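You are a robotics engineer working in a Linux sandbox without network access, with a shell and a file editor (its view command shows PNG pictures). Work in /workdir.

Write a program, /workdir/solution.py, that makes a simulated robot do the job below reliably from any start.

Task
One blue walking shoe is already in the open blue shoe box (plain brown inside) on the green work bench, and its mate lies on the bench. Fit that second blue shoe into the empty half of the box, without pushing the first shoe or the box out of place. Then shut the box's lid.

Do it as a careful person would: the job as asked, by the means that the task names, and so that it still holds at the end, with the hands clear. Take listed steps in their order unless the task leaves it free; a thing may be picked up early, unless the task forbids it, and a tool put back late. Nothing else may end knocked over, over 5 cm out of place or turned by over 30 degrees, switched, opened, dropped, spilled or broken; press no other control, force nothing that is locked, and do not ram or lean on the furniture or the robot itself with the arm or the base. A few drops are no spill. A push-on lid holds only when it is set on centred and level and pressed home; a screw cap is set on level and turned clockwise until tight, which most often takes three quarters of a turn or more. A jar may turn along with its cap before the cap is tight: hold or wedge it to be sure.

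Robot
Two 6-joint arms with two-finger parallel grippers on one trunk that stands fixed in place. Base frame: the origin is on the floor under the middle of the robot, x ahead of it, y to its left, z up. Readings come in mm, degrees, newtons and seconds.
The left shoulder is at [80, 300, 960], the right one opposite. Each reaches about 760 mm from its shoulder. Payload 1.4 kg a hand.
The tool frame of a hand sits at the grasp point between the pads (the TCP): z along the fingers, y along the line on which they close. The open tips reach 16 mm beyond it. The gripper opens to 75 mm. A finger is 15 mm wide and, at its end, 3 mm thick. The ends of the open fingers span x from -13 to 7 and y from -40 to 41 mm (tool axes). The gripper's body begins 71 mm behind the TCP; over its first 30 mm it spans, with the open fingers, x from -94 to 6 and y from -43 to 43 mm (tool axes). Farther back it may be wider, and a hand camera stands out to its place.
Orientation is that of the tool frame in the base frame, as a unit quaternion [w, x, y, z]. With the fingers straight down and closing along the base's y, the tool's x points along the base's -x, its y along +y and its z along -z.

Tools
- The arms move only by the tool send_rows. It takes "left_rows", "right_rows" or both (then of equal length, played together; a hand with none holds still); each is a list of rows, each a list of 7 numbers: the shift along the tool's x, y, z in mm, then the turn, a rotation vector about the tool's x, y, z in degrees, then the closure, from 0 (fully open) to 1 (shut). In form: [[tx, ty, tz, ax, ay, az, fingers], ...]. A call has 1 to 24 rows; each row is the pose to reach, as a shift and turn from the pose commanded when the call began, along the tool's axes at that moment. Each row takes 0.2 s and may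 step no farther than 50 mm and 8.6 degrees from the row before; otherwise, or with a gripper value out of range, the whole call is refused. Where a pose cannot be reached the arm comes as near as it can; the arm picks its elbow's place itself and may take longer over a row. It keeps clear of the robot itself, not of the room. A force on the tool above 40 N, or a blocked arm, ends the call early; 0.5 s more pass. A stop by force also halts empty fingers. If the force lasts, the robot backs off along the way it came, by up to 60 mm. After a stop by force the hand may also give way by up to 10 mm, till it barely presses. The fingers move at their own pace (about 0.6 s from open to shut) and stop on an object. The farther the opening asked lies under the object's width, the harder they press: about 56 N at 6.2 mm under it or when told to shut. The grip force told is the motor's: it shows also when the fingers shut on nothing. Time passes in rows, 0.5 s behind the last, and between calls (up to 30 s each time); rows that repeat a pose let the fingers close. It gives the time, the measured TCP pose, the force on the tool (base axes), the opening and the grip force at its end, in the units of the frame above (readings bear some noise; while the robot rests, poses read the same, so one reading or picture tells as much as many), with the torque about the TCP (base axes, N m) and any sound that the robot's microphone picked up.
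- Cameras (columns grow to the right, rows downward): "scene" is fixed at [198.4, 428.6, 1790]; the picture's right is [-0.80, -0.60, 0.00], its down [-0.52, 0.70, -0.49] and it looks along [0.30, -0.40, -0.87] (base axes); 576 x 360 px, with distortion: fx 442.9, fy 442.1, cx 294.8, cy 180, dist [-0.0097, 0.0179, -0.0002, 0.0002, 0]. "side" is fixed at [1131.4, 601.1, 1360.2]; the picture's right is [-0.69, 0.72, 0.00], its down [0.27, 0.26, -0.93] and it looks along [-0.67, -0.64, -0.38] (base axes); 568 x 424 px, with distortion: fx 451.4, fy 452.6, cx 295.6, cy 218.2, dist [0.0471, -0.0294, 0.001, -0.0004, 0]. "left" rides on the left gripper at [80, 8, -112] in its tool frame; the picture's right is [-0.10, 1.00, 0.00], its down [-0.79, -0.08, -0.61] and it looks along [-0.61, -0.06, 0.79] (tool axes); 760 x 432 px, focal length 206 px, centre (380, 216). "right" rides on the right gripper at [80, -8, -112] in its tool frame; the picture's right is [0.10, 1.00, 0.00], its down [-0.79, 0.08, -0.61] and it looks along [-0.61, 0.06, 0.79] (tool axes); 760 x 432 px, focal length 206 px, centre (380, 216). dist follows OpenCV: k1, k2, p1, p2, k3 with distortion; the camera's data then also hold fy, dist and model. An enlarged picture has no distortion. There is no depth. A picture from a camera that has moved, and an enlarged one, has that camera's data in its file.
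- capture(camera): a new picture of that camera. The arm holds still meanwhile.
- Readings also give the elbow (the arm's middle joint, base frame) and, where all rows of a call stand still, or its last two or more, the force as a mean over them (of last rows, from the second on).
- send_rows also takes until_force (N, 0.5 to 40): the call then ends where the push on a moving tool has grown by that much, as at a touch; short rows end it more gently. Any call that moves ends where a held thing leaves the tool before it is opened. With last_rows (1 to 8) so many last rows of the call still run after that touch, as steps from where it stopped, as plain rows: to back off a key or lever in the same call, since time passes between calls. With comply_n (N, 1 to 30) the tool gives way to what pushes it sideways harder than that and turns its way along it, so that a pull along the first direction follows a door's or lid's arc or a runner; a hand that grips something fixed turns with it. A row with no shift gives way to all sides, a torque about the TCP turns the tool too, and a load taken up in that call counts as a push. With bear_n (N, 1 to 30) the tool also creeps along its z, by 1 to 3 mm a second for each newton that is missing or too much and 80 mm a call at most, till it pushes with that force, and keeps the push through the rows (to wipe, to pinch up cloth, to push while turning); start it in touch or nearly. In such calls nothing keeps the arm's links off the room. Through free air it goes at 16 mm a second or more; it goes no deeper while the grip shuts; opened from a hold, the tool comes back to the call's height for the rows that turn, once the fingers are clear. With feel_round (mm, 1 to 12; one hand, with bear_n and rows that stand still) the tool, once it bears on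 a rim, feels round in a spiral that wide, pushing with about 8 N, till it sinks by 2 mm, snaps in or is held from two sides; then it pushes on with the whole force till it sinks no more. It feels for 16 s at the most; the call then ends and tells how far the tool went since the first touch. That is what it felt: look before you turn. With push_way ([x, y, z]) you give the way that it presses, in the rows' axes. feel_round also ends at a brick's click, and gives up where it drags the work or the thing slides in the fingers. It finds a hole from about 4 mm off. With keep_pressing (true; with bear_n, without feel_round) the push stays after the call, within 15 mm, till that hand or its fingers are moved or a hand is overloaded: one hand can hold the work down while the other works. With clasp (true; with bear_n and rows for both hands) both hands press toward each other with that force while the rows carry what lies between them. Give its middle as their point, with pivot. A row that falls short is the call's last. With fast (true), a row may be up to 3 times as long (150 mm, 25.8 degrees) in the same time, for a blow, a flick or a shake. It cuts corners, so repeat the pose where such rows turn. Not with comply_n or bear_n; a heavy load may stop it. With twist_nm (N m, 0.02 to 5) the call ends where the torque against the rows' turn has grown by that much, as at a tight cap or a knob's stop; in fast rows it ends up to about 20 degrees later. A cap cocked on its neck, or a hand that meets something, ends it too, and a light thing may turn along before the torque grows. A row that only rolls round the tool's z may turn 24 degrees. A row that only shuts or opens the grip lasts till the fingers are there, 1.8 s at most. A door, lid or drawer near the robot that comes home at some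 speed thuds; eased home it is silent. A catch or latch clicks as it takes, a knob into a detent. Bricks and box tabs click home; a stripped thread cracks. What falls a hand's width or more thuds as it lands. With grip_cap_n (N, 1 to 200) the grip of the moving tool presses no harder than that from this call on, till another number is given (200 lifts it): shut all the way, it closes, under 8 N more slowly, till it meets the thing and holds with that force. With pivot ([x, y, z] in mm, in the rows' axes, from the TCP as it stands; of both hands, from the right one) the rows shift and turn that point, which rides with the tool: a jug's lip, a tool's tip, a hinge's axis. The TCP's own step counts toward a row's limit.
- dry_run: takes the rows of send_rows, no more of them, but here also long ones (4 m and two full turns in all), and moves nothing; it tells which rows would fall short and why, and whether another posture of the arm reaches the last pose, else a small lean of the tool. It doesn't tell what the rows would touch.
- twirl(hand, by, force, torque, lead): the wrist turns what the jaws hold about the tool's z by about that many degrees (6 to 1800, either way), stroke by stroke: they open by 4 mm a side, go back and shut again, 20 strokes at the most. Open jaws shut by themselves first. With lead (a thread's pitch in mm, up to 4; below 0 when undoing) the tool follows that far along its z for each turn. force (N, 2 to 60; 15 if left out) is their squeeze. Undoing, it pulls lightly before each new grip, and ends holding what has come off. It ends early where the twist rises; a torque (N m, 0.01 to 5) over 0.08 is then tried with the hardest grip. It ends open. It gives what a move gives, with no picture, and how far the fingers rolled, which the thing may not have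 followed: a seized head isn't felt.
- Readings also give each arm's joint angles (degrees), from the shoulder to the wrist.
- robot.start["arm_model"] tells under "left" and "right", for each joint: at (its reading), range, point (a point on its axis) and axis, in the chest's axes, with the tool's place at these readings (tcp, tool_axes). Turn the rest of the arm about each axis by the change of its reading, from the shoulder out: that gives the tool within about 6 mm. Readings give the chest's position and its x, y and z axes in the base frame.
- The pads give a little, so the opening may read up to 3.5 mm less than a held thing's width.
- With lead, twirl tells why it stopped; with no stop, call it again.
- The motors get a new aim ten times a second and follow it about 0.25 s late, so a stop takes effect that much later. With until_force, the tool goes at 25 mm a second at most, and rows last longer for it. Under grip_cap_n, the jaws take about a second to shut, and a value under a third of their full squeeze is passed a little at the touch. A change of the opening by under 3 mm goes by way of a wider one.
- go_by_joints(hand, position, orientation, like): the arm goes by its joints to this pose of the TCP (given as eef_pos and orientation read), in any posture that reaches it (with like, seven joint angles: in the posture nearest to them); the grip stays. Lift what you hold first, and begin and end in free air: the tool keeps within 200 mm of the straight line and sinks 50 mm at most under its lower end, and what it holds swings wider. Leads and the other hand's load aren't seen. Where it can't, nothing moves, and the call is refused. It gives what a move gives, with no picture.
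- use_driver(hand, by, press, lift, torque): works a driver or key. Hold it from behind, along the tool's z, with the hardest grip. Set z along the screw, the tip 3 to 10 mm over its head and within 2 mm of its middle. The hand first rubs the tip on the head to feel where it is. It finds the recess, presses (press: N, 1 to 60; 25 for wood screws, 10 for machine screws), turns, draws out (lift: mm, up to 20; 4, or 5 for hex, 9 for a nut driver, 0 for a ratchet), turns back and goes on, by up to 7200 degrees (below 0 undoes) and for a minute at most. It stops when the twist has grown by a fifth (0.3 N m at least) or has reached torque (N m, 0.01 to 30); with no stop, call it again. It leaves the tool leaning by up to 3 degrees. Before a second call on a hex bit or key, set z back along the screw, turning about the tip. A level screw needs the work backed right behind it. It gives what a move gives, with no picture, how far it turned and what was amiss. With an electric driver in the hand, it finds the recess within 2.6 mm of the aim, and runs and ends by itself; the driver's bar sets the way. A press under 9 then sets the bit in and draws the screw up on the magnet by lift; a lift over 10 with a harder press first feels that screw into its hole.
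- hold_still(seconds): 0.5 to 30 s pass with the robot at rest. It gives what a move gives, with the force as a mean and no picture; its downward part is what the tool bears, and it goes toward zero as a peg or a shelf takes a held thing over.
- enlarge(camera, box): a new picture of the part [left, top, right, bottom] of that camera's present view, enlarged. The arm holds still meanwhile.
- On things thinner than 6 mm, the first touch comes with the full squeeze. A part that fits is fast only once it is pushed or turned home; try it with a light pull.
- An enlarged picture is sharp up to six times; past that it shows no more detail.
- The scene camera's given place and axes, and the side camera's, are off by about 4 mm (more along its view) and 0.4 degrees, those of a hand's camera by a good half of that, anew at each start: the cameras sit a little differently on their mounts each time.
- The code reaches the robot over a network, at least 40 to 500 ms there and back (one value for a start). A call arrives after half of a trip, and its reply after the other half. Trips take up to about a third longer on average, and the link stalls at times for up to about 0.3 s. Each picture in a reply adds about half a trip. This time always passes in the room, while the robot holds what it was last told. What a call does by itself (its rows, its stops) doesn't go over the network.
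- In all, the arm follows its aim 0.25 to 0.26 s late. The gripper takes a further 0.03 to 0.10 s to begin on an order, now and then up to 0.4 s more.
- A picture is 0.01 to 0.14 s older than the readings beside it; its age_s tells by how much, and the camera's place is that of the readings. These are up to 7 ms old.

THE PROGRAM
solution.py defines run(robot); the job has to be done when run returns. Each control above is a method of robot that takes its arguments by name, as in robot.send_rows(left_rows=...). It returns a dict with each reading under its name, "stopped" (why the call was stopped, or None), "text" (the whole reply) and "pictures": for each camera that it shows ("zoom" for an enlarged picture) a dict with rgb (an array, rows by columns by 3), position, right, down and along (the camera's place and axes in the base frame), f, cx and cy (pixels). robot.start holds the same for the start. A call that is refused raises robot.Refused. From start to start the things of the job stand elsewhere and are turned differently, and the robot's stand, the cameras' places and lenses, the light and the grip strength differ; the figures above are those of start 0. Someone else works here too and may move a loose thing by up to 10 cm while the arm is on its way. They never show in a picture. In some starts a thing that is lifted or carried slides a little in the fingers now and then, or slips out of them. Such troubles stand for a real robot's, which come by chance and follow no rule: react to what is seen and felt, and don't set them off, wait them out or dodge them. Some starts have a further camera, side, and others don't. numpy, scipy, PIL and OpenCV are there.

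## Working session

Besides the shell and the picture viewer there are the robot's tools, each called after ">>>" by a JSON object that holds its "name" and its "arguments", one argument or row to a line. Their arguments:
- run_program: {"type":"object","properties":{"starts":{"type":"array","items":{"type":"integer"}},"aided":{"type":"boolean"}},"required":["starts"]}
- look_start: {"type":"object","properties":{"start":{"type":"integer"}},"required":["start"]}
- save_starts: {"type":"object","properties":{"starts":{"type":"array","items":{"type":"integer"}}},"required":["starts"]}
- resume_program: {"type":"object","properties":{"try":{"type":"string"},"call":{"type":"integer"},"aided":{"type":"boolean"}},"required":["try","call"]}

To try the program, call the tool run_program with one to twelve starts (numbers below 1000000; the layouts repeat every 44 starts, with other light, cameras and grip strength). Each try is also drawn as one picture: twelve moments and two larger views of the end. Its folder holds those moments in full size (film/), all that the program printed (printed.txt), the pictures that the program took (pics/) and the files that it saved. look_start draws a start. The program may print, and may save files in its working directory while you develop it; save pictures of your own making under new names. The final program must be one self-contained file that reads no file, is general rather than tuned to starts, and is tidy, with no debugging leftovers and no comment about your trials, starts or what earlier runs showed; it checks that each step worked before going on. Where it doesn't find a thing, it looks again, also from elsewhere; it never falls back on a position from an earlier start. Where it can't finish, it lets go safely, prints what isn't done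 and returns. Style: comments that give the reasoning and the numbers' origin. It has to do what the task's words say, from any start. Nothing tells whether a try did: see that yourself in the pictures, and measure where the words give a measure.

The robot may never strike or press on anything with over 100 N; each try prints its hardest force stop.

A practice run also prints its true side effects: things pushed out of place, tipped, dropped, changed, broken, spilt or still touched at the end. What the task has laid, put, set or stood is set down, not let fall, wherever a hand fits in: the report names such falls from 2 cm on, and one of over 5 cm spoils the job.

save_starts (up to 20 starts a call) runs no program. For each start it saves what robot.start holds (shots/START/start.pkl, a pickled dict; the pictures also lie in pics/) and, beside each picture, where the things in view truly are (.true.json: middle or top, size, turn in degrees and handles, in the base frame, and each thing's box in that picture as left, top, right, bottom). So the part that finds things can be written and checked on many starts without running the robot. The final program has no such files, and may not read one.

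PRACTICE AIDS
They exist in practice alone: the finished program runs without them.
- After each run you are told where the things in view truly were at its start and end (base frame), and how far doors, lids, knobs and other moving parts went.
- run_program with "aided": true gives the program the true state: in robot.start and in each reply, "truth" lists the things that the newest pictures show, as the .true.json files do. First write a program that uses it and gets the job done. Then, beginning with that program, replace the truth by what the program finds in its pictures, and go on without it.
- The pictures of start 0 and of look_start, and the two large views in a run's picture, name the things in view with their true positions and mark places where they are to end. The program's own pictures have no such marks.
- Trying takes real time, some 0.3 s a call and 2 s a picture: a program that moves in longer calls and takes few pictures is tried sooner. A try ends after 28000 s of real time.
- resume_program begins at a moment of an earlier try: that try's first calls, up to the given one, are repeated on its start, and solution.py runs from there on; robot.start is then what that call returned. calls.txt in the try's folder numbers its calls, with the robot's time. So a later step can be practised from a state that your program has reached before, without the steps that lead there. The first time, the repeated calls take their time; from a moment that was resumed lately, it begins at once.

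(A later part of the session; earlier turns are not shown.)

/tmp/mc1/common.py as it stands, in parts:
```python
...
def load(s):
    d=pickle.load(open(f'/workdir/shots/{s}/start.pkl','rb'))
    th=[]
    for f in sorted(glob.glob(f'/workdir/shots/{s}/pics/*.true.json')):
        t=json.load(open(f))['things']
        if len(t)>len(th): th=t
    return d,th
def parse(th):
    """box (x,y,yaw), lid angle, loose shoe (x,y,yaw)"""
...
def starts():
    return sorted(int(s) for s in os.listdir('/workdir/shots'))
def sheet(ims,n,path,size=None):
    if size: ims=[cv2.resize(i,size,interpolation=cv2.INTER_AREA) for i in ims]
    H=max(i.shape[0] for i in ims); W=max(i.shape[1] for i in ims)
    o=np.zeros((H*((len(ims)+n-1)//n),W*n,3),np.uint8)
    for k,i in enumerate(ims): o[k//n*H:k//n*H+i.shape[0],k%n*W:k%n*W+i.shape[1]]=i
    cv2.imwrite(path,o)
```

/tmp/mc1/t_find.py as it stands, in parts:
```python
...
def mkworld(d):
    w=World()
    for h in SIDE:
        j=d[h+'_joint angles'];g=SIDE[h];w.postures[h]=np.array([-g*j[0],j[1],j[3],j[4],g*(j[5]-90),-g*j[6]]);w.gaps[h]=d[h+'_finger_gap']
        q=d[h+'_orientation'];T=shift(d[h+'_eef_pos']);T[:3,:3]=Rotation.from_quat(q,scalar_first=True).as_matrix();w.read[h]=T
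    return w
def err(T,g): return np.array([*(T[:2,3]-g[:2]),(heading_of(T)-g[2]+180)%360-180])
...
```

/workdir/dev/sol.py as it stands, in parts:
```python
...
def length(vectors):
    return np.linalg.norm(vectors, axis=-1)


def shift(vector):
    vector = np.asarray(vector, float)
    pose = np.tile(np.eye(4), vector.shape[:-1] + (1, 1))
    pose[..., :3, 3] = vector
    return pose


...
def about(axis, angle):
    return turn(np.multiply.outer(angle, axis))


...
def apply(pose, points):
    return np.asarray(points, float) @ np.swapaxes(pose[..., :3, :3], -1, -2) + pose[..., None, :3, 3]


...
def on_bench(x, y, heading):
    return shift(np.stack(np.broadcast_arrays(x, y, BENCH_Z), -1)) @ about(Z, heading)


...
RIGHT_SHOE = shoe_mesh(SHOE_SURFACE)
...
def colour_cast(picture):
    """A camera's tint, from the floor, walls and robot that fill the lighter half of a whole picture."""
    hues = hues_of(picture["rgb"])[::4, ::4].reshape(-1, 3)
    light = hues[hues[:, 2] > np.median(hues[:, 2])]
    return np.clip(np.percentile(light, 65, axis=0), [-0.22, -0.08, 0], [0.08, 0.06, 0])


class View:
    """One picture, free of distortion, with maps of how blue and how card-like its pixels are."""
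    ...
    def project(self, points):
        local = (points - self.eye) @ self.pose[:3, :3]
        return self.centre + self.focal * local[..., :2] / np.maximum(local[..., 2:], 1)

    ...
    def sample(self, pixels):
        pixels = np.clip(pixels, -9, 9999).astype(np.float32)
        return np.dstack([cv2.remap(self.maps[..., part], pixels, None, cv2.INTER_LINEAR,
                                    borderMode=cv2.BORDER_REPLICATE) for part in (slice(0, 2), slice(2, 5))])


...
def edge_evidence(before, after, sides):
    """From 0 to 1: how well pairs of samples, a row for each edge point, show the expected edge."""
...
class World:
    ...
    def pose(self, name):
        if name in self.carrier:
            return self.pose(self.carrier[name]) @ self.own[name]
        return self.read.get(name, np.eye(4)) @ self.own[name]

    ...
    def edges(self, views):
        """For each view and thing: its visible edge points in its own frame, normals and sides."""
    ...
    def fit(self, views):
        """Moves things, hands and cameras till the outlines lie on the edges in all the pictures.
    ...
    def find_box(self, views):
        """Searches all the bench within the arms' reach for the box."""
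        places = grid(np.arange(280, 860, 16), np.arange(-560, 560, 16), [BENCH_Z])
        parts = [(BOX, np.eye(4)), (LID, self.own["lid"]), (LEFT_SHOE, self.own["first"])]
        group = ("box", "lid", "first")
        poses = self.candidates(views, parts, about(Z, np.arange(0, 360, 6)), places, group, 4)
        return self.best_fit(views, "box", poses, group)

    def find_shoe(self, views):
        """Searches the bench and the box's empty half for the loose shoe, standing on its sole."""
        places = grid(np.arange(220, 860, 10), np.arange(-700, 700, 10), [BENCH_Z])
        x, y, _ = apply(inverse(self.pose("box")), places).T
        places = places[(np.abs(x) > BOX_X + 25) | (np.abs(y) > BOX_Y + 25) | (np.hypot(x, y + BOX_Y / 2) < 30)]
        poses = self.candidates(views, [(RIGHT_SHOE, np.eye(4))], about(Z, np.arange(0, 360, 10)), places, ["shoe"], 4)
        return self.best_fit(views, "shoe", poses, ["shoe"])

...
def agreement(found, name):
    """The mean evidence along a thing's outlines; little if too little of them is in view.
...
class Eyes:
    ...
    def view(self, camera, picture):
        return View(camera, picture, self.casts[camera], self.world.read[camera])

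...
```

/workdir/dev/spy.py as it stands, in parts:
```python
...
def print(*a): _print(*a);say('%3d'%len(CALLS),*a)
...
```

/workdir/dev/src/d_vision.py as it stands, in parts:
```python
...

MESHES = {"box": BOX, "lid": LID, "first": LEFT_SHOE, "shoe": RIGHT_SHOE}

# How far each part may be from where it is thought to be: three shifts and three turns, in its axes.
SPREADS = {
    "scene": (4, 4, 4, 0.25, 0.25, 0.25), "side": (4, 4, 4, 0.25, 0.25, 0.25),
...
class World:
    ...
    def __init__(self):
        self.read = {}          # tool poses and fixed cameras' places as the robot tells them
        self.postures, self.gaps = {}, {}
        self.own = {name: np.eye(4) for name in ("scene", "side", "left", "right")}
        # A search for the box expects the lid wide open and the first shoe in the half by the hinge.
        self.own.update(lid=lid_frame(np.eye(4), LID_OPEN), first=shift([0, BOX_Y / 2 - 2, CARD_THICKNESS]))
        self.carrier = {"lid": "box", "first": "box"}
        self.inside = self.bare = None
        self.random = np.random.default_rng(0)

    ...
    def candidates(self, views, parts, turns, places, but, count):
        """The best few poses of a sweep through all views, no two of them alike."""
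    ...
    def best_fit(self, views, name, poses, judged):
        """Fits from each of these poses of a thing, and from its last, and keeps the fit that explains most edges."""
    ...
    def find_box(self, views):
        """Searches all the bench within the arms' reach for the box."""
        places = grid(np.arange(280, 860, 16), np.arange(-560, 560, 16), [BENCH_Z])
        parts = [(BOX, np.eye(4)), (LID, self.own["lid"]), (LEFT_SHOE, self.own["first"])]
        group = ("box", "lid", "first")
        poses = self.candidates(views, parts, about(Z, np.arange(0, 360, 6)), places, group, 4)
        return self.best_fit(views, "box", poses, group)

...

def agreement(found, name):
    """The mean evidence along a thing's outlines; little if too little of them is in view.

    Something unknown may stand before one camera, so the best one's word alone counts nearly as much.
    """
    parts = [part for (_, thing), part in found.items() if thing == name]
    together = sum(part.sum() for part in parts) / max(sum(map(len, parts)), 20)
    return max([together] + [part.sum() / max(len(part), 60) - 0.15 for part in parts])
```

View /tmp/v.png

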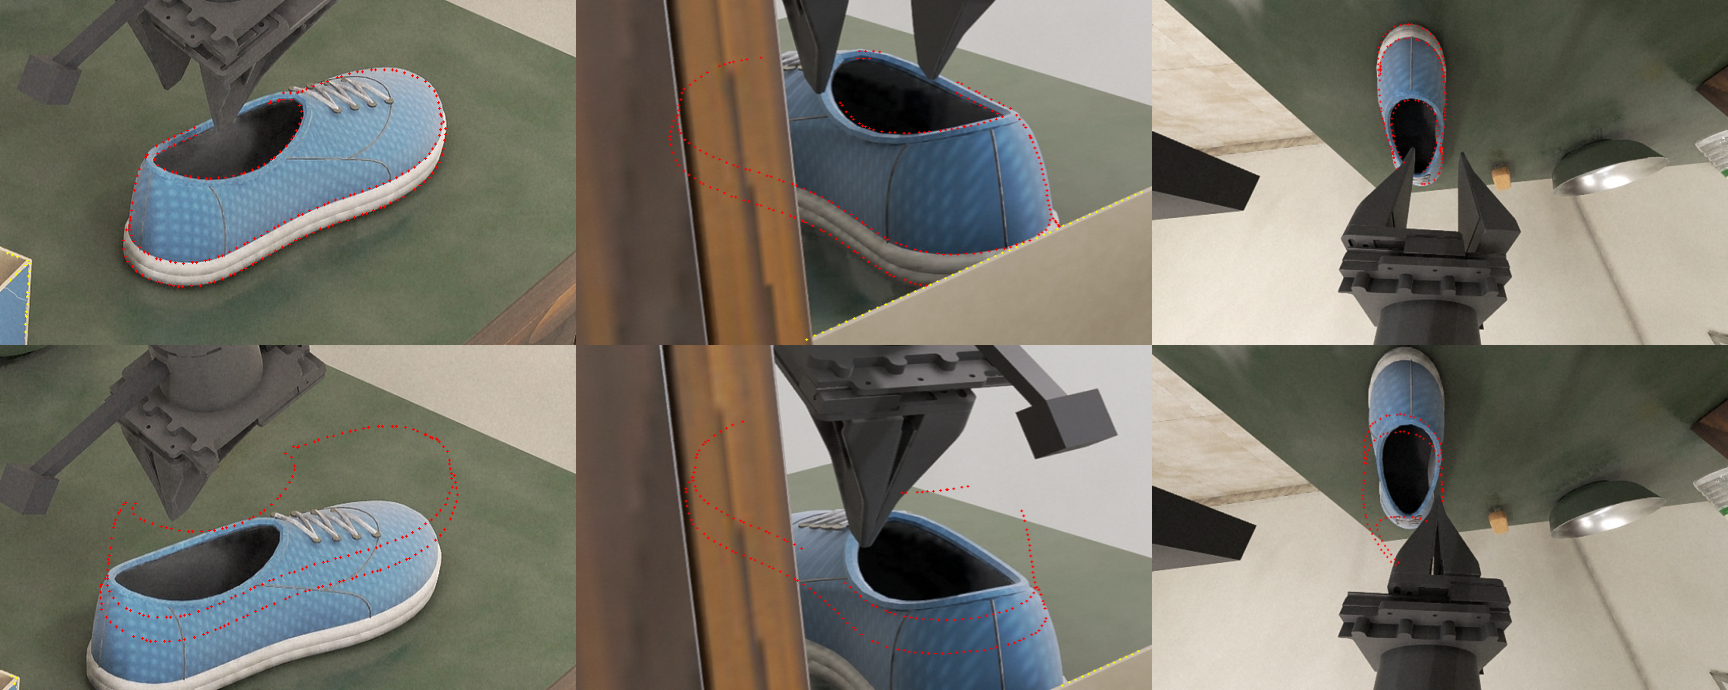

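```bash
cd /workdir/runs; for s in 52 54 55 56; do echo == $s; cat 013_start$s/printed.txt | cut -c1-300; done; cut -c1-150 013_start56/dbg.txt; tail -3 013_start56/calls.txt | cut -c1-200
```

```text
== 52
Looking again: DEV DROP.
Done: both shoes are in the box, and its lid is shut.
== 54
Looking again: DEV DROP.
Looking again: the shoe slipped out of the fingers.
Looking again: the right arm did not get there (stopped in row 1 (right hand): the held thing left the tool; the commanded pose is now the measured one).
Done: both shoes are in the box, and its lid is shut.
== 55
Looking again: the shoe is no longer where it was.
Looking again: DEV DROP.
Done: both shoes are in the box, and its lid is shut.
== 56
Looking again: DEV DROP.
Done: both shoes are in the box, and its lid is shut.
  5 look box[-4.3  0.8 -0.2] lid+1 sc.bo=0.80/91 si.bo=0.89/358
 10 look box[-3.8  3.3 -0.3] lid+1 shoe[ 2.7 -0.4  0.  -0.2  0. ] sc.bo=0.79/82 sc.sh=0.80/232 si.bo=0.91/88 si.sh=0.67/214
 17 look sc.bo=0.80/82 sc.sh=0.77/232 si.bo=0.91/95 si.sh=0.72/328
route 0.6 right [1,0,35,-72,7.0] None 1108
 24 look box[-1.1  2.  -0.4] lid+1 shoe[ 1.9 -0.5  0.  -0.1  0. ] sc.bo=0.78/82 sc.sh=0.79/232 si.bo=0.90/94 si.sh=0.73/328 ri.bo=0.80/164 ri.sh=0.71/
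 30 look box[-0.6  2.  -0.2] lid+1 shoe[ 0.6 -0.8  0.  -0.3  0. ] sc.bo=0.78/83 sc.sh=0.76/186 si.bo=0.89/96 si.sh=0.73/328 ri.bo=0.86/164 ri.sh=0.71/
 40 look box[-0.5  2.9  0.2] lid+1 shoe[ 0.4 -3.5  2.6 -0.2 -0.5] sc.sh=0.72/177 si.bo=0.86/130 si.sh=0.69/252 ri.bo=0.86/165 ri.sh=0.66/105
 44 Looking again: DEV DROP.
 50 look sc.bo=0.78/107 sc.sh=0.02/212 si.bo=0.89/128 si.sh=0.29/129
 55 look sc.bo=0.88/47 sc.sh=0.35/205 si.bo=0.89/307 si.sh=0.10/45
 60 look sc.bo=0.85/90 sc.sh=0.80/288 si.bo=0.88/299 si.sh=0.74/70
 63 look sc.bo=0.78/102 sc.sh=0.80/164 si.bo=0.90/413 si.sh=0.74/41
 68 look sc.bo=0.76/84 sc.sh=0.78/136 si.bo=0.89/307 si.sh=0.73/33
 74 look box[-2.4 -0.5 -0.3] lid+1 shoe[-0.5  1.1  1.5  0.8  3. ] sc.bo=0.76/84 sc.sh=0.79/137 si.bo=0.89/309 si.sh=0.80/32
# 77 ['heard: thud']
 83 look box[-4.8 -1.6 -0.2] lid-0 shoe[1.  3.3 1.5 0.6 3. ] sc.bo=0.96/227 si.bo=0.94/348
 87 look box[-5.  -1.9 -0.2] lid-0 shoe[1.1 3.6 1.5 0.6 3. ] sc.bo=0.96/229 si.bo=0.94/350
 92 look sc.bo=0.96/227 si.bo=0.95/349
 92 Done: both shoes are in the box, and its lid is shut.
cpu 132 calls 92
90 209.6 s hold_still
91 209.8 s enlarge
92 210.0 s enlarge
```

>>> {"name": "save_starts", "arguments": {
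  "starts": [4400,44001,88002,132003,176004,220005,264006,308007,352008,396009,440010,484011,528012,572013,616014,660015,704016,748017,792018,836019]
}}

```text
shots/4400: start.pkl, pics/000_scene.true.json, pics/000_right.true.json, pics/000_left.true.json, pics/000_side.true.json
shots/44001: start.pkl, pics/000_scene.true.json, pics/000_right.true.json, pics/000_left.true.json, pics/000_side.true.json
shots/88002: start.pkl, pics/000_scene.true.json, pics/000_right.true.json, pics/000_left.true.json, pics/000_side.true.json
start 132003: the simulator could not run this start; take another
shots/176004: start.pkl, pics/000_scene.true.json, pics/000_right.true.json, pics/000_left.true.json, pics/000_side.true.json
shots/220005: start.pkl, pics/000_scene.true.json, pics/000_right.true.json, pics/000_left.true.json, pics/000_side.true.json
shots/264006: start.pkl, pics/000_scene.true.json, pics/000_right.true.json, pics/000_left.true.json, pics/000_side.true.json
shots/308007: start.pkl, pics/000_scene.true.json, pics/000_right.true.json, pics/000_left.true.json, pics/000_side.true.json
shots/352008: start.pkl, pics/000_scene.true.json, pics/000_right.true.json, pics/000_left.true.json, pics/000_side.true.json
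shots/396009: start.pkl, pics/000_scene.true.json, pics/000_right.true.json, pics/000_left.true.json, pics/000_side.true.json
shots/440010: start.pkl, pics/000_scene.true.json, pics/000_right.true.json, pics/000_left.true.json, pics/000_side.true.json
shots/484011: start.pkl, pics/000_scene.true.json, pics/000_right.true.json, pics/000_left.true.json, pics/000_side.true.json
shots/528012: start.pkl, pics/000_scene.true.json, pics/000_right.true.json, pics/000_left.true.json, pics/000_side.true.json
shots/572013: start.pkl, pics/000_scene.true.json, pics/000_right.true.json, pics/000_left.true.json, pics/000_side.true.json
shots/616014: start.pkl, pics/000_scene.true.json, pics/000_right.true.json, pics/000_left.true.json, pics/000_side.true.json
shots/660015: start.pkl, pics/000_scene.true.json, pics/000_right.true.json, pics/000_left.true.json, pics/000_side.true.json
shots/704016: start.pkl, pics/000_scene.true.json, pics/000_right.true.json, pics/000_left.true.json, pics/000_side.true.json
shots/748017: start.pkl, pics/000_scene.true.json, pics/000_right.true.json, pics/000_left.true.json, pics/000_side.true.json
start 792018: the simulator could not run this start; take another
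shots/836019: start.pkl, pics/000_scene.true.json, pics/000_right.true.json, pics/000_left.true.json, pics/000_side.true.json
```

```bash
cd /workdir/dev; cat t_find.py common.py; cat sim.py
```

```text
from sol import *
from common import *
import time,sys
np.set_printoptions(suppress=True,precision=1,linewidth=200)
def mkworld(d):
    w=World()
    for h in SIDE:
        j=d[h+'_joint angles'];g=SIDE[h];w.postures[h]=np.array([-g*j[0],j[1],j[3],j[4],g*(j[5]-90),-g*j[6]]);w.gaps[h]=d[h+'_finger_gap']
        q=d[h+'_orientation'];T=shift(d[h+'_eef_pos']);T[:3,:3]=Rotation.from_quat(q,scalar_first=True).as_matrix();w.read[h]=T
    return w
def err(T,g): return np.array([*(T[:2,3]-g[:2]),(heading_of(T)-g[2]+180)%360-180])
if __name__=='__main__':
  c=sys.argv[1]
  for s in (list(map(int,sys.argv[2:])) or starts()):
    d,th=load(s); b,l,g=parse(th); w=mkworld(d);p=d['pictures'][c]; w.read[c]=shift(p['position'])
    v=View(c,p,colour_cast(p),w.read[c]);t=time.time()
    f=w.find_box([v]);t1=time.time();f2=w.find_shoe([v])
    print(s,'box',err(w.pose('box'),b),'%.0f'%(w.lid_angle-l),'%.2f'%agreement(f,('box','lid')),'shoe',err(w.pose('shoe'),g) if 'shoe' in w.own else None,'%.2f'%agreement(f2,('shoe',)),flush=True)
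  print(t1-t,time.time()-t1)
import pickle, json, glob, os, numpy as np, cv2
def load(s):
    d=pickle.load(open(f'/workdir/shots/{s}/start.pkl','rb'))
    th=[]
    for f in sorted(glob.glob(f'/workdir/shots/{s}/pics/*.true.json')):
        t=json.load(open(f))['things']
        if len(t)>len(th): th=t
    return d,th
def parse(th):
    """box (x,y,yaw), lid angle, loose shoe (x,y,yaw)"""
    lid=[t for t in th if t['name'].endswith('box lid')]
    b=[t for t in th if t['name']=='blue shoe box']
    if b: c=b[0].get('centre',b[0].get('top')); box=np.array([c[0],c[1],b[0]['yaw']])
    else:
        a=-np.array(lid[0]['axis']); box=np.array([lid[0]['pivot'][0]+111*a[1],lid[0]['pivot'][1]-111*a[0],np.degrees(np.arctan2(a[1],a[0]))])
    sh=[t for t in th if t['name']=='walking shoe']
    sh.sort(key=lambda t:np.hypot(t['centre'][0]-box[0],t['centre'][1]-box[1]))
    return box,(lid[0]['now'] if lid else 150.),np.array(sh[-1]['centre'][:2]+[sh[-1]['yaw']])
def starts():
    return sorted(int(s) for s in os.listdir('/workdir/shots'))
def sheet(ims,n,path,size=None):
    if size: ims=[cv2.resize(i,size,interpolation=cv2.INTER_AREA) for i in ims]
    H=max(i.shape[0] for i in ims); W=max(i.shape[1] for i in ims)
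    o=np.zeros((H*((len(ims)+n-1)//n),W*n,3),np.uint8)
    for k,i in enumerate(ims): o[k//n*H:k//n*H+i.shape[0],k%n*W:k%n*W+i.shape[1]]=i
    cv2.imwrite(path,o)
"""Kinematic dry test of the whole job with perfect vision."""
import sol
from sol import *
from common import *
from t_find import mkworld
import sys,time
np.set_printoptions(suppress=True,precision=0,linewidth=200)
EASED=WayFinder.eased
def kind_of(p):
    k,l=np.argwhere(np.abs(PINCHES-p).max((2,3))<1e-6)[0];return str(HOLD_KINDS[k].astype(int).tolist()+[LEANS[l]]).replace(' ','')
class R:
    class Refused(Exception): pass
def sim(d,b,l,g,edge,verbose=False):
    r=R();r.start=d;J=Job(r);w=J.world;w.own['box']=on_bench(*b);w.lid_angle=l;w.own['first']=shift([3,53,4]);w.own['shoe']=on_bench(*g);ev=[];top=[0]
    def send(hand,aims):
        J.arms.aims[hand]=w.postures[hand]=aims[-1];w.read[hand]=tool_of(hand,aims[-1]);w.gaps[hand]=max(J.arms.gaps[hand],4.5)
        if J.holder: top[0]=max(top[0],height_of(tool_of(hand,aims)@J.hold()).max())
        if verbose and len(aims)>9: print(hand,len(aims),*aims[::max(1,len(aims)//4)])
    J.arms.send=send;J.arms.rest=lambda *a:None
    J.look=lambda *a,**k:{('scene',n):np.ones(50) for n in MESHES}
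    J.eyes.whole=lambda c:[None];J.eyes.close_ups=lambda *a:[None]
    P=grid(*BENCH_CELLS,[0]);w.map_bench=lambda v:0;w.inside=np.minimum((P-edge[0])@edge[1]-15,P[:,1]+600).reshape(len(BENCH_CELLS[0]),-1);w.bare=1.*(w.inside>0)
    w.find_lid=lambda *a:J.look()
    for n in('take','put_on_bench','put_in_box','push_lid'):
        def f(*a,n=n,o=getattr(J,n)): ev.append(a[0][0]+kind_of(a[1]) if n=='take' else n[7:]);return o(*a)
        setattr(J,n,f)
    def eased(f,way,m):
        o=EASED(f,way,m);fine=spaced(o,travel(o[:-1],o[1:]),5);G=f.gaps(fine);n=len(G)
        if J.holder: G=G[:-2]
        E=f.at_ends[:len(G)];far=travel(fine[:,None],f.ends).min(1)>90
        G=G[1:];k=(n-3)//2+1
        if J.holder: G=np.delete(G,k-1,0)
        if m<30 or (far.any() and G[:,far].min()<22): ev.append('{m%d %s%.0f@%d}'%(m,'L' if J.holder else '',G[:,far].min(initial=99),G[:,far].min(1,initial=99).argmin()))
        return o
    WayFinder.eased=eased
    sol.print=lambda s:ev.append('!'+s[18:]);sol.ROUNDS=5;t=time.time()
    try: J.persist(J.box_the_shoe);J.persist(J.shut_the_lid);ev.append('OK')
    except Trouble as e: ev.append('FAIL '+str(e))
    return ' '.join(ev)+' top %.0f %.0fs'%(top[0],time.time()-t)
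def edge_of(s,b,g):
    dr=([t for f in glob.glob(f'/workdir/shots/{s}/pics/*.true.json') for t in json.load(open(f))['things'] if 'drawer' in t['name']]+[dict(handles=[[min(b[0]-200,g[0]-110),0,0]],axis=[-1,0,0])])[0]
    return np.array(dr['handles'][0]),-np.array(dr['axis'])
if __name__=='__main__':
  for s in (list(map(int,sys.argv[1:])) or starts()):
    d,th=load(s); b,l,g=parse(th);print(s,sim(d,b,l,g,edge_of(s,b,g),len(sys.argv)==2),flush=True)
```

```bash
cd /workdir/dev; export OMP_NUM_THREADS=1 OPENBLAS_NUM_THREADS=1
python - <<'E'
s=open('t_find.py').read()
s=s[:s.index("if __name__")]+'''if __name__=='__main__':
  for s in (list(map(int,sys.argv[2:])) or starts()):
   o=''
   for cs in sys.argv[1].split('/'):
    d,th=load(s); b,l,g=parse(th); w=mkworld(d);vs=[]
    for c in cs.split(','):
        p=d['pictures'][c]; w.read[c]=shift(p['position']);vs.append(View(c,p,colour_cast(p),w.read[c]))
    f=w.find_box(vs);f2=w.find_shoe(vs)
    e=err(w.pose('box'),b);e2=err(w.pose('shoe'),g) if 'shoe' in w.own else np.full(3,999)
    o+=' | box %.0fmm %.0fd lid%+.0f %.2f shoe %.0fmm %.0fd %.2f'%(length(e[:2]),e[2],w.lid_angle-l,agreement(f,'box'),length(e2[:2]),e2[2],agreement(f2,'shoe'))
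   print(s,s%44,b.round().astype(int),o,flush=True)
'''
open('t_find.py','w').write(s)
E
(python t_find.py scene/scene,side 4400 44001 88002 176004 220005 264006 308007 352008 396009 > /tmp/a.txt &  python t_find.py scene/scene,side 440010 484011 528012 572013 616014 660015 704016 748017 836019 > /tmp/b.txt; wait); cat /tmp/a.txt /tmp/b.txt; python - <<'E'
from common import *
for s in range(8): print(s,parse(load(s)[1])[0].round())
sheet([load(s)[0]['pictures']['scene']['rgb'][...,::-1] for s in starts() if s>100],4,'/tmp/v.png',(480,300))
E
```

```text
4400 0 [645 181 142]  | box 2mm 0d lid+1 0.63 shoe 4mm 0d 0.76 | box 1mm -0d lid+2 0.80 shoe 7mm 0d 0.74
44001 1 [568 -85  21]  | box 3mm 0d lid+2 0.73 shoe 12mm 2d 0.60 | box 1mm -0d lid+0 0.65 shoe 2mm 2d 0.58
88002 2 [ 586   78 -177]  | box 7mm -0d lid+2 0.49 shoe 4mm -1d 0.73 | box 8mm -0d lid+2 0.57 shoe 6mm 0d 0.77
176004 4 [ 412 -128 -166]  | box 6mm -0d lid+1 0.87 shoe 5mm 0d 0.80 | box 5mm 0d lid+1 0.75 shoe 4mm 0d 0.82
220005 5 [488 -29 -53]  | box 4mm -1d lid-1 0.52 shoe 7mm -1d 0.76 | box 7mm -0d lid+2 0.71 shoe 7mm -0d 0.76
264006 6 [569 368 125]  | box 4mm 0d lid+0 0.68 shoe 3mm 1d 0.80 | box 7mm -0d lid+1 0.71 shoe 6mm -0d 0.79
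308007 7 [595  -7  10]  | box 17mm 1d lid-2 0.74 shoe 14mm 2d 0.82 | box 6mm 0d lid+0 0.76 shoe 7mm 2d 0.71
352008 8 [626  38  24]  | box 9mm -0d lid-0 0.67 shoe 76mm 56d 0.29 | box 4mm -0d lid+1 0.65 shoe 4mm 2d 0.66
396009 9 [516 -26   8]  | box 2mm -1d lid+5 0.62 shoe 4mm -0d 0.72 | box 2mm -1d lid+2 0.64 shoe 4mm 1d 0.66
440010 10 [611  13   9]  | box 3mm 1d lid+1 0.86 shoe 2mm 2d 0.78 | box 2mm 0d lid+1 0.67 shoe 2mm 2d 0.74
484011 11 [495  37  -8]  | box 8mm 0d lid+0 0.51 shoe 9mm 2d 0.66 | box 7mm 0d lid+0 0.70 shoe 10mm 1d 0.63
528012 12 [567  56 -29]  | box 6mm -0d lid+1 0.67 shoe 12mm 3d 0.69 | box 4mm -0d lid+1 0.68 shoe 6mm 1d 0.75
572013 13 [506  39 -86]  | box 7mm 1d lid+0 0.27 shoe 12mm -1d 0.77 | box 3mm 1d lid+1 0.37 shoe 2mm 0d 0.78
616014 14 [567  34  -9]  | box 3mm -0d lid+1 0.87 shoe 9mm 1d 0.76 | box 4mm -0d lid+1 0.84 shoe 8mm 1d 0.65
660015 15 [525 -56  -7]  | box 10mm -1d lid+2 0.65 shoe 11mm -0d 0.79 | box 6mm -1d lid+1 0.67 shoe 7mm -1d 0.62
704016 16 [617  56 -19]  | box 5mm -0d lid+1 0.85 shoe 14mm -2d 0.76 | box 3mm -0d lid+1 0.70 shoe 6mm 0d 0.74
748017 17 [600  62 175]  | box 10mm 1d lid+2 0.87 shoe 16mm -6d 0.77 | box 10mm 0d lid+2 0.85 shoe 15mm -6d 0.78
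836019 19 [ 649 -139 -175]  | box 8mm 0d lid+2 0.64 shoe 7mm 0d 0.40 | box 3mm -0d lid+2 0.54 shoe 1mm 1d 0.66
0 [645. 181. 142.]
1 [568. -85.  21.]
2 [ 586.   78. -177.]
3 [614. 127.  72.]
4 [ 412. -128. -166.]
5 [488. -29. -53.]
6 [569. 368. 125.]
7 [599.  -7.   9.]
```

View /tmp/v.png

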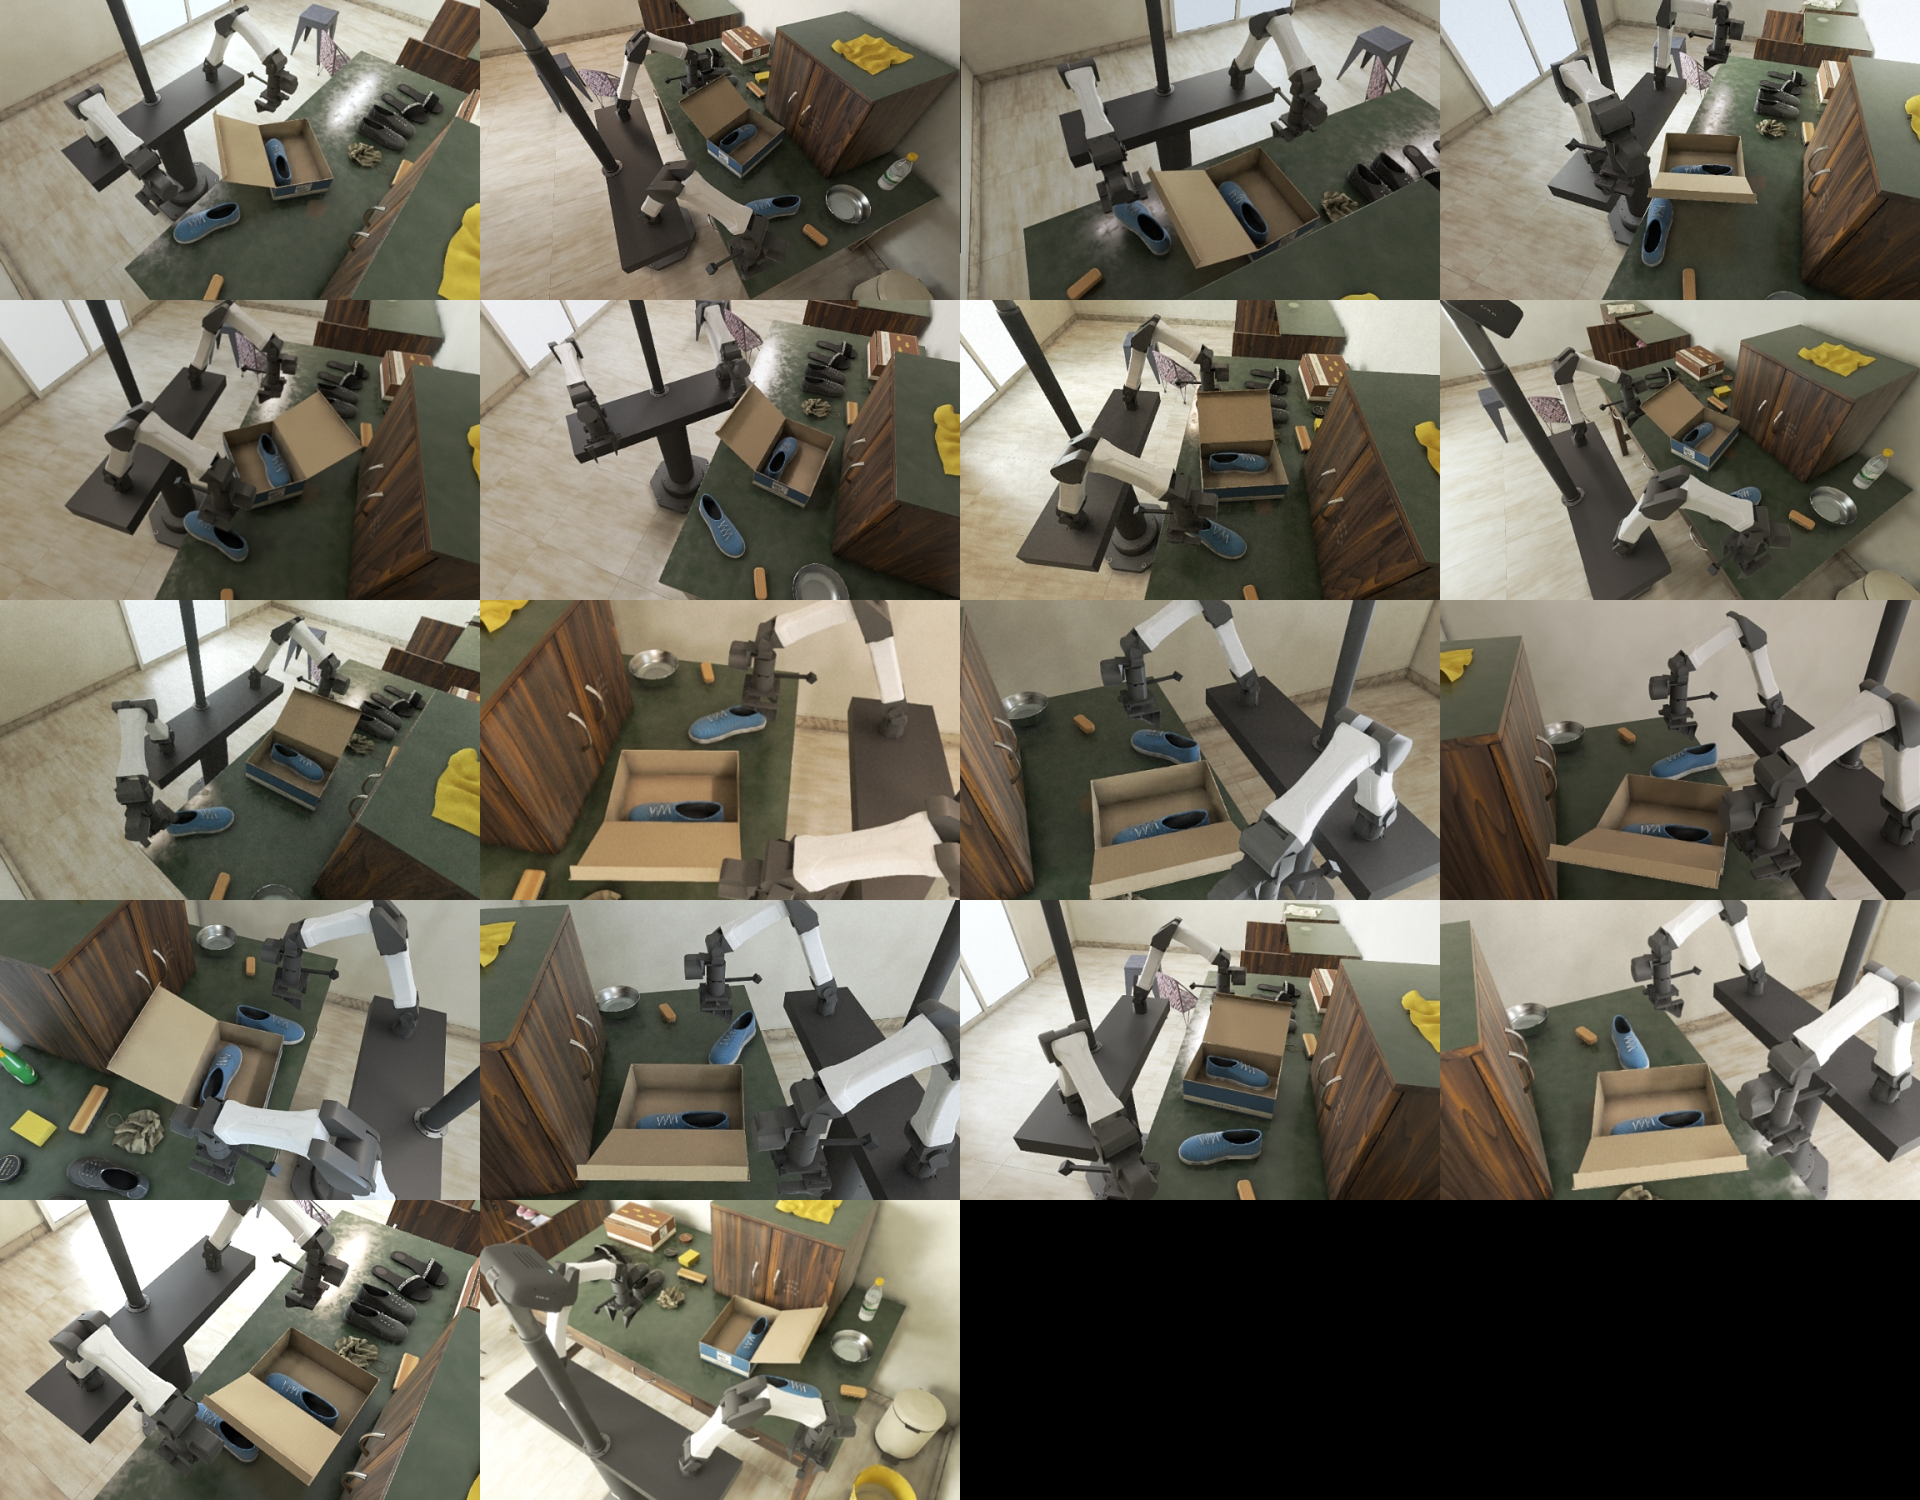

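```bash
cd /workdir/dev; export OMP_NUM_THREADS=1 OPENBLAS_NUM_THREADS=1; cat > x2.py <<'E'
from t_find import *
s=int(sys.argv[1]);d,th=load(s); b,l,g=parse(th); w=mkworld(d);vs=[]
for c in ('scene','side'):
    p=d['pictures'][c]; w.read[c]=shift(p['position']);vs.append(View(c,p,colour_cast(p),w.read[c]));print(c,colour_cast(p).round(2).tolist())
w.own['box']=on_bench(*b);w.own['shoe']=on_bench(*g);f=w.fit(vs)
print({k:(round(float(v.mean()),2),len(v)) for k,v in f.items()})
ims=[]
for v in vs:
    im=cv2.resize(d['pictures'][v.camera]['rgb'][...,::-1],None,fx=1.5,fy=1.5)
    for _,n,pl,no,si in w.edges([v]):
        px=v.project(apply(w.pose(n),pl));ev=np.max([edge_evidence(v.sample((px+(o-1.5)*no)[:,None]),v.sample((px+(o+1.5)*no)[:,None]),si)[:,0] for o in(-1,0,1)],0)
        for p,e in zip(px,ev): cv2.circle(im,tuple(np.rint(p*1.5).astype(int).tolist()),2,(0,int(255*e),int(255*(1-e))),-1)
    ims+=[im,cv2.resize((255*v.maps[...,[0,1,1]]).astype(np.uint8),None,fx=1.5,fy=1.5)]
sheet(ims,2,'/tmp/v.png')
E
python x2.py 572013
```

```text
scene [-0.05, 0.0, 0.0]
side [-0.06, -0.0, 0.0]
{('scene', 'box'): (0.32, 74), ('scene', 'lid'): (0.75, 89), ('scene', 'first'): (0.87, 44), ('scene', 'shoe'): (0.72, 40), ('side', 'box'): (0.58, 76), ('side', 'lid'): (0.83, 65), ('side', 'first'): (0.61, 30), ('side', 'shoe'): (0.8, 89)}
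```

View /tmp/v.png

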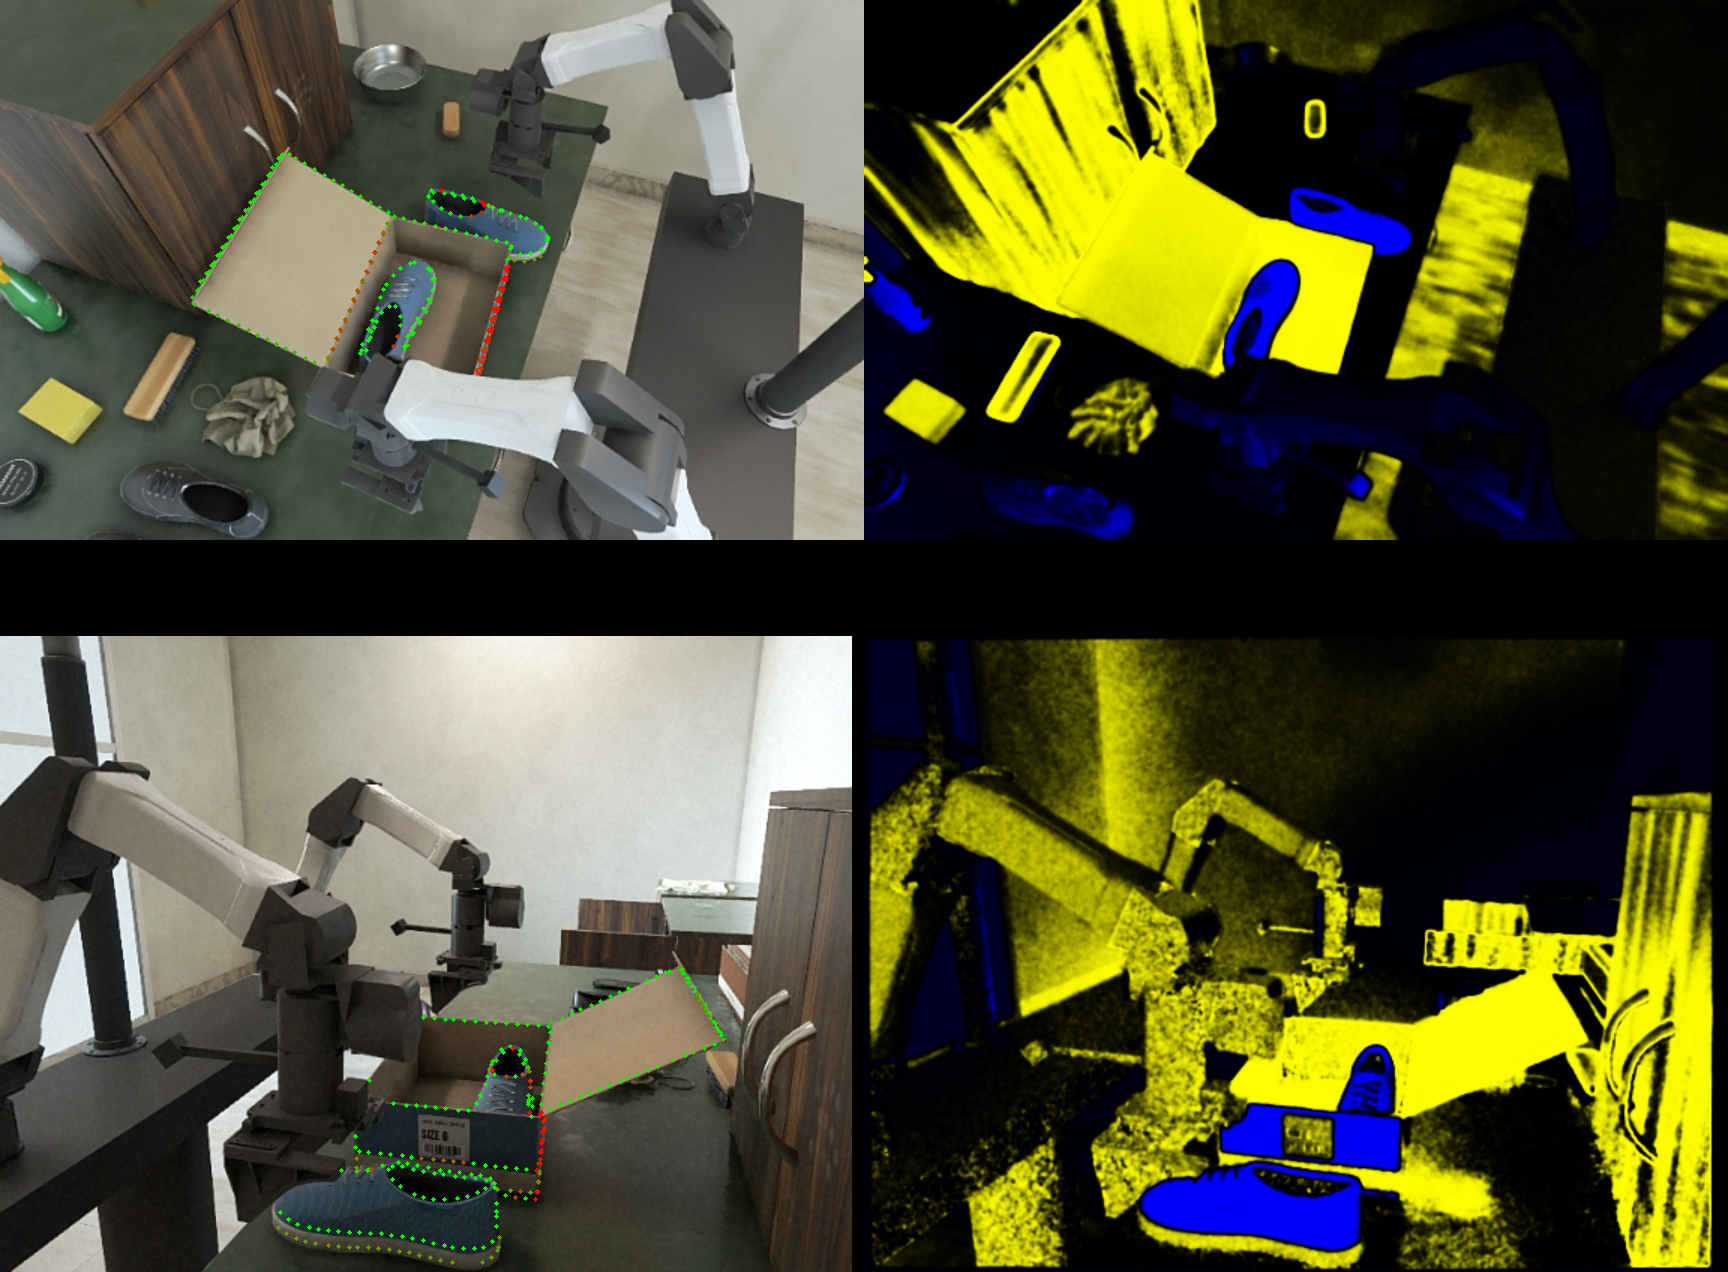

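```bash
cd /workdir/dev; export OMP_NUM_THREADS=1 OPENBLAS_NUM_THREADS=1; python - <<'E'
def sub(f,a,b):
    s=open('src/'+f).read();assert s.count(a)==1,(f,a,s.count(a));open('src/'+f,'w').write(s.replace(a,b))
s=open('src/d_vision.py').read()
s=s[:s.index('def agreement')]+'''def agreement(found, name):
    """The mean evidence along a thing's outlines; little if too little of them is in view.

    Something unknown may stand before one camera, so the best one's word alone counts nearly as much.
    A wall seen edge-on gives no evidence, so what the box carries may speak for it too.
    """
    best = 0.0
    for things in ([name], BOX_PARTS if name == "box" else []):
        parts = [np.concatenate([[], *(found.get((camera, thing), []) for thing in things)]) for camera in CAMERAS]
        together = np.concatenate(parts)
        best = max(best, together.sum() / max(len(together), 20),
                   *(part.sum() / max(len(part), 60) - 0.15 for part in parts))
    return best


'''
open('src/d_vision.py','w').write(s)
sub('d_vision.py','''"shoe": RIGHT_SHOE}
''','''"shoe": RIGHT_SHOE}
BOX_PARTS = ("box", "lid", "first")
CAMERAS = ("scene", "side", "left", "right")
''')
sub('d_vision.py','for name in ("scene", "side", "left", "right")}','for name in CAMERAS}')
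sub('d_vision.py','''        group = ("box", "lid", "first")
        poses = self.candidates(views, parts, about(Z, np.arange(0, 360, 6)), places, group, 4)
        return self.best_fit(views, "box", poses, group)''','''        poses = self.candidates(views, parts, about(Z, np.arange(0, 360, 6)), places, BOX_PARTS, 4)
        return self.best_fit(views, "box", poses, BOX_PARTS)''')
E
grep -n "return {(view.camera" -B3 -A3 src/d_vision.py
```

```text
281-            unknowns = unknowns + change
282-        adopt(unknowns)
283-        found = np.split(nearby.max(1), np.cumsum([len(edge[2]) for edge in edges])[:-1])
284:        return {(view.camera, name): part for (view, name, *_), part in zip(edges, found)}
285-
286-    def best_guess(self, evidence, slopes, scale):
287-        """A hand may be off so far that edges get mixed up, so many guesses at its error are tried."""
```

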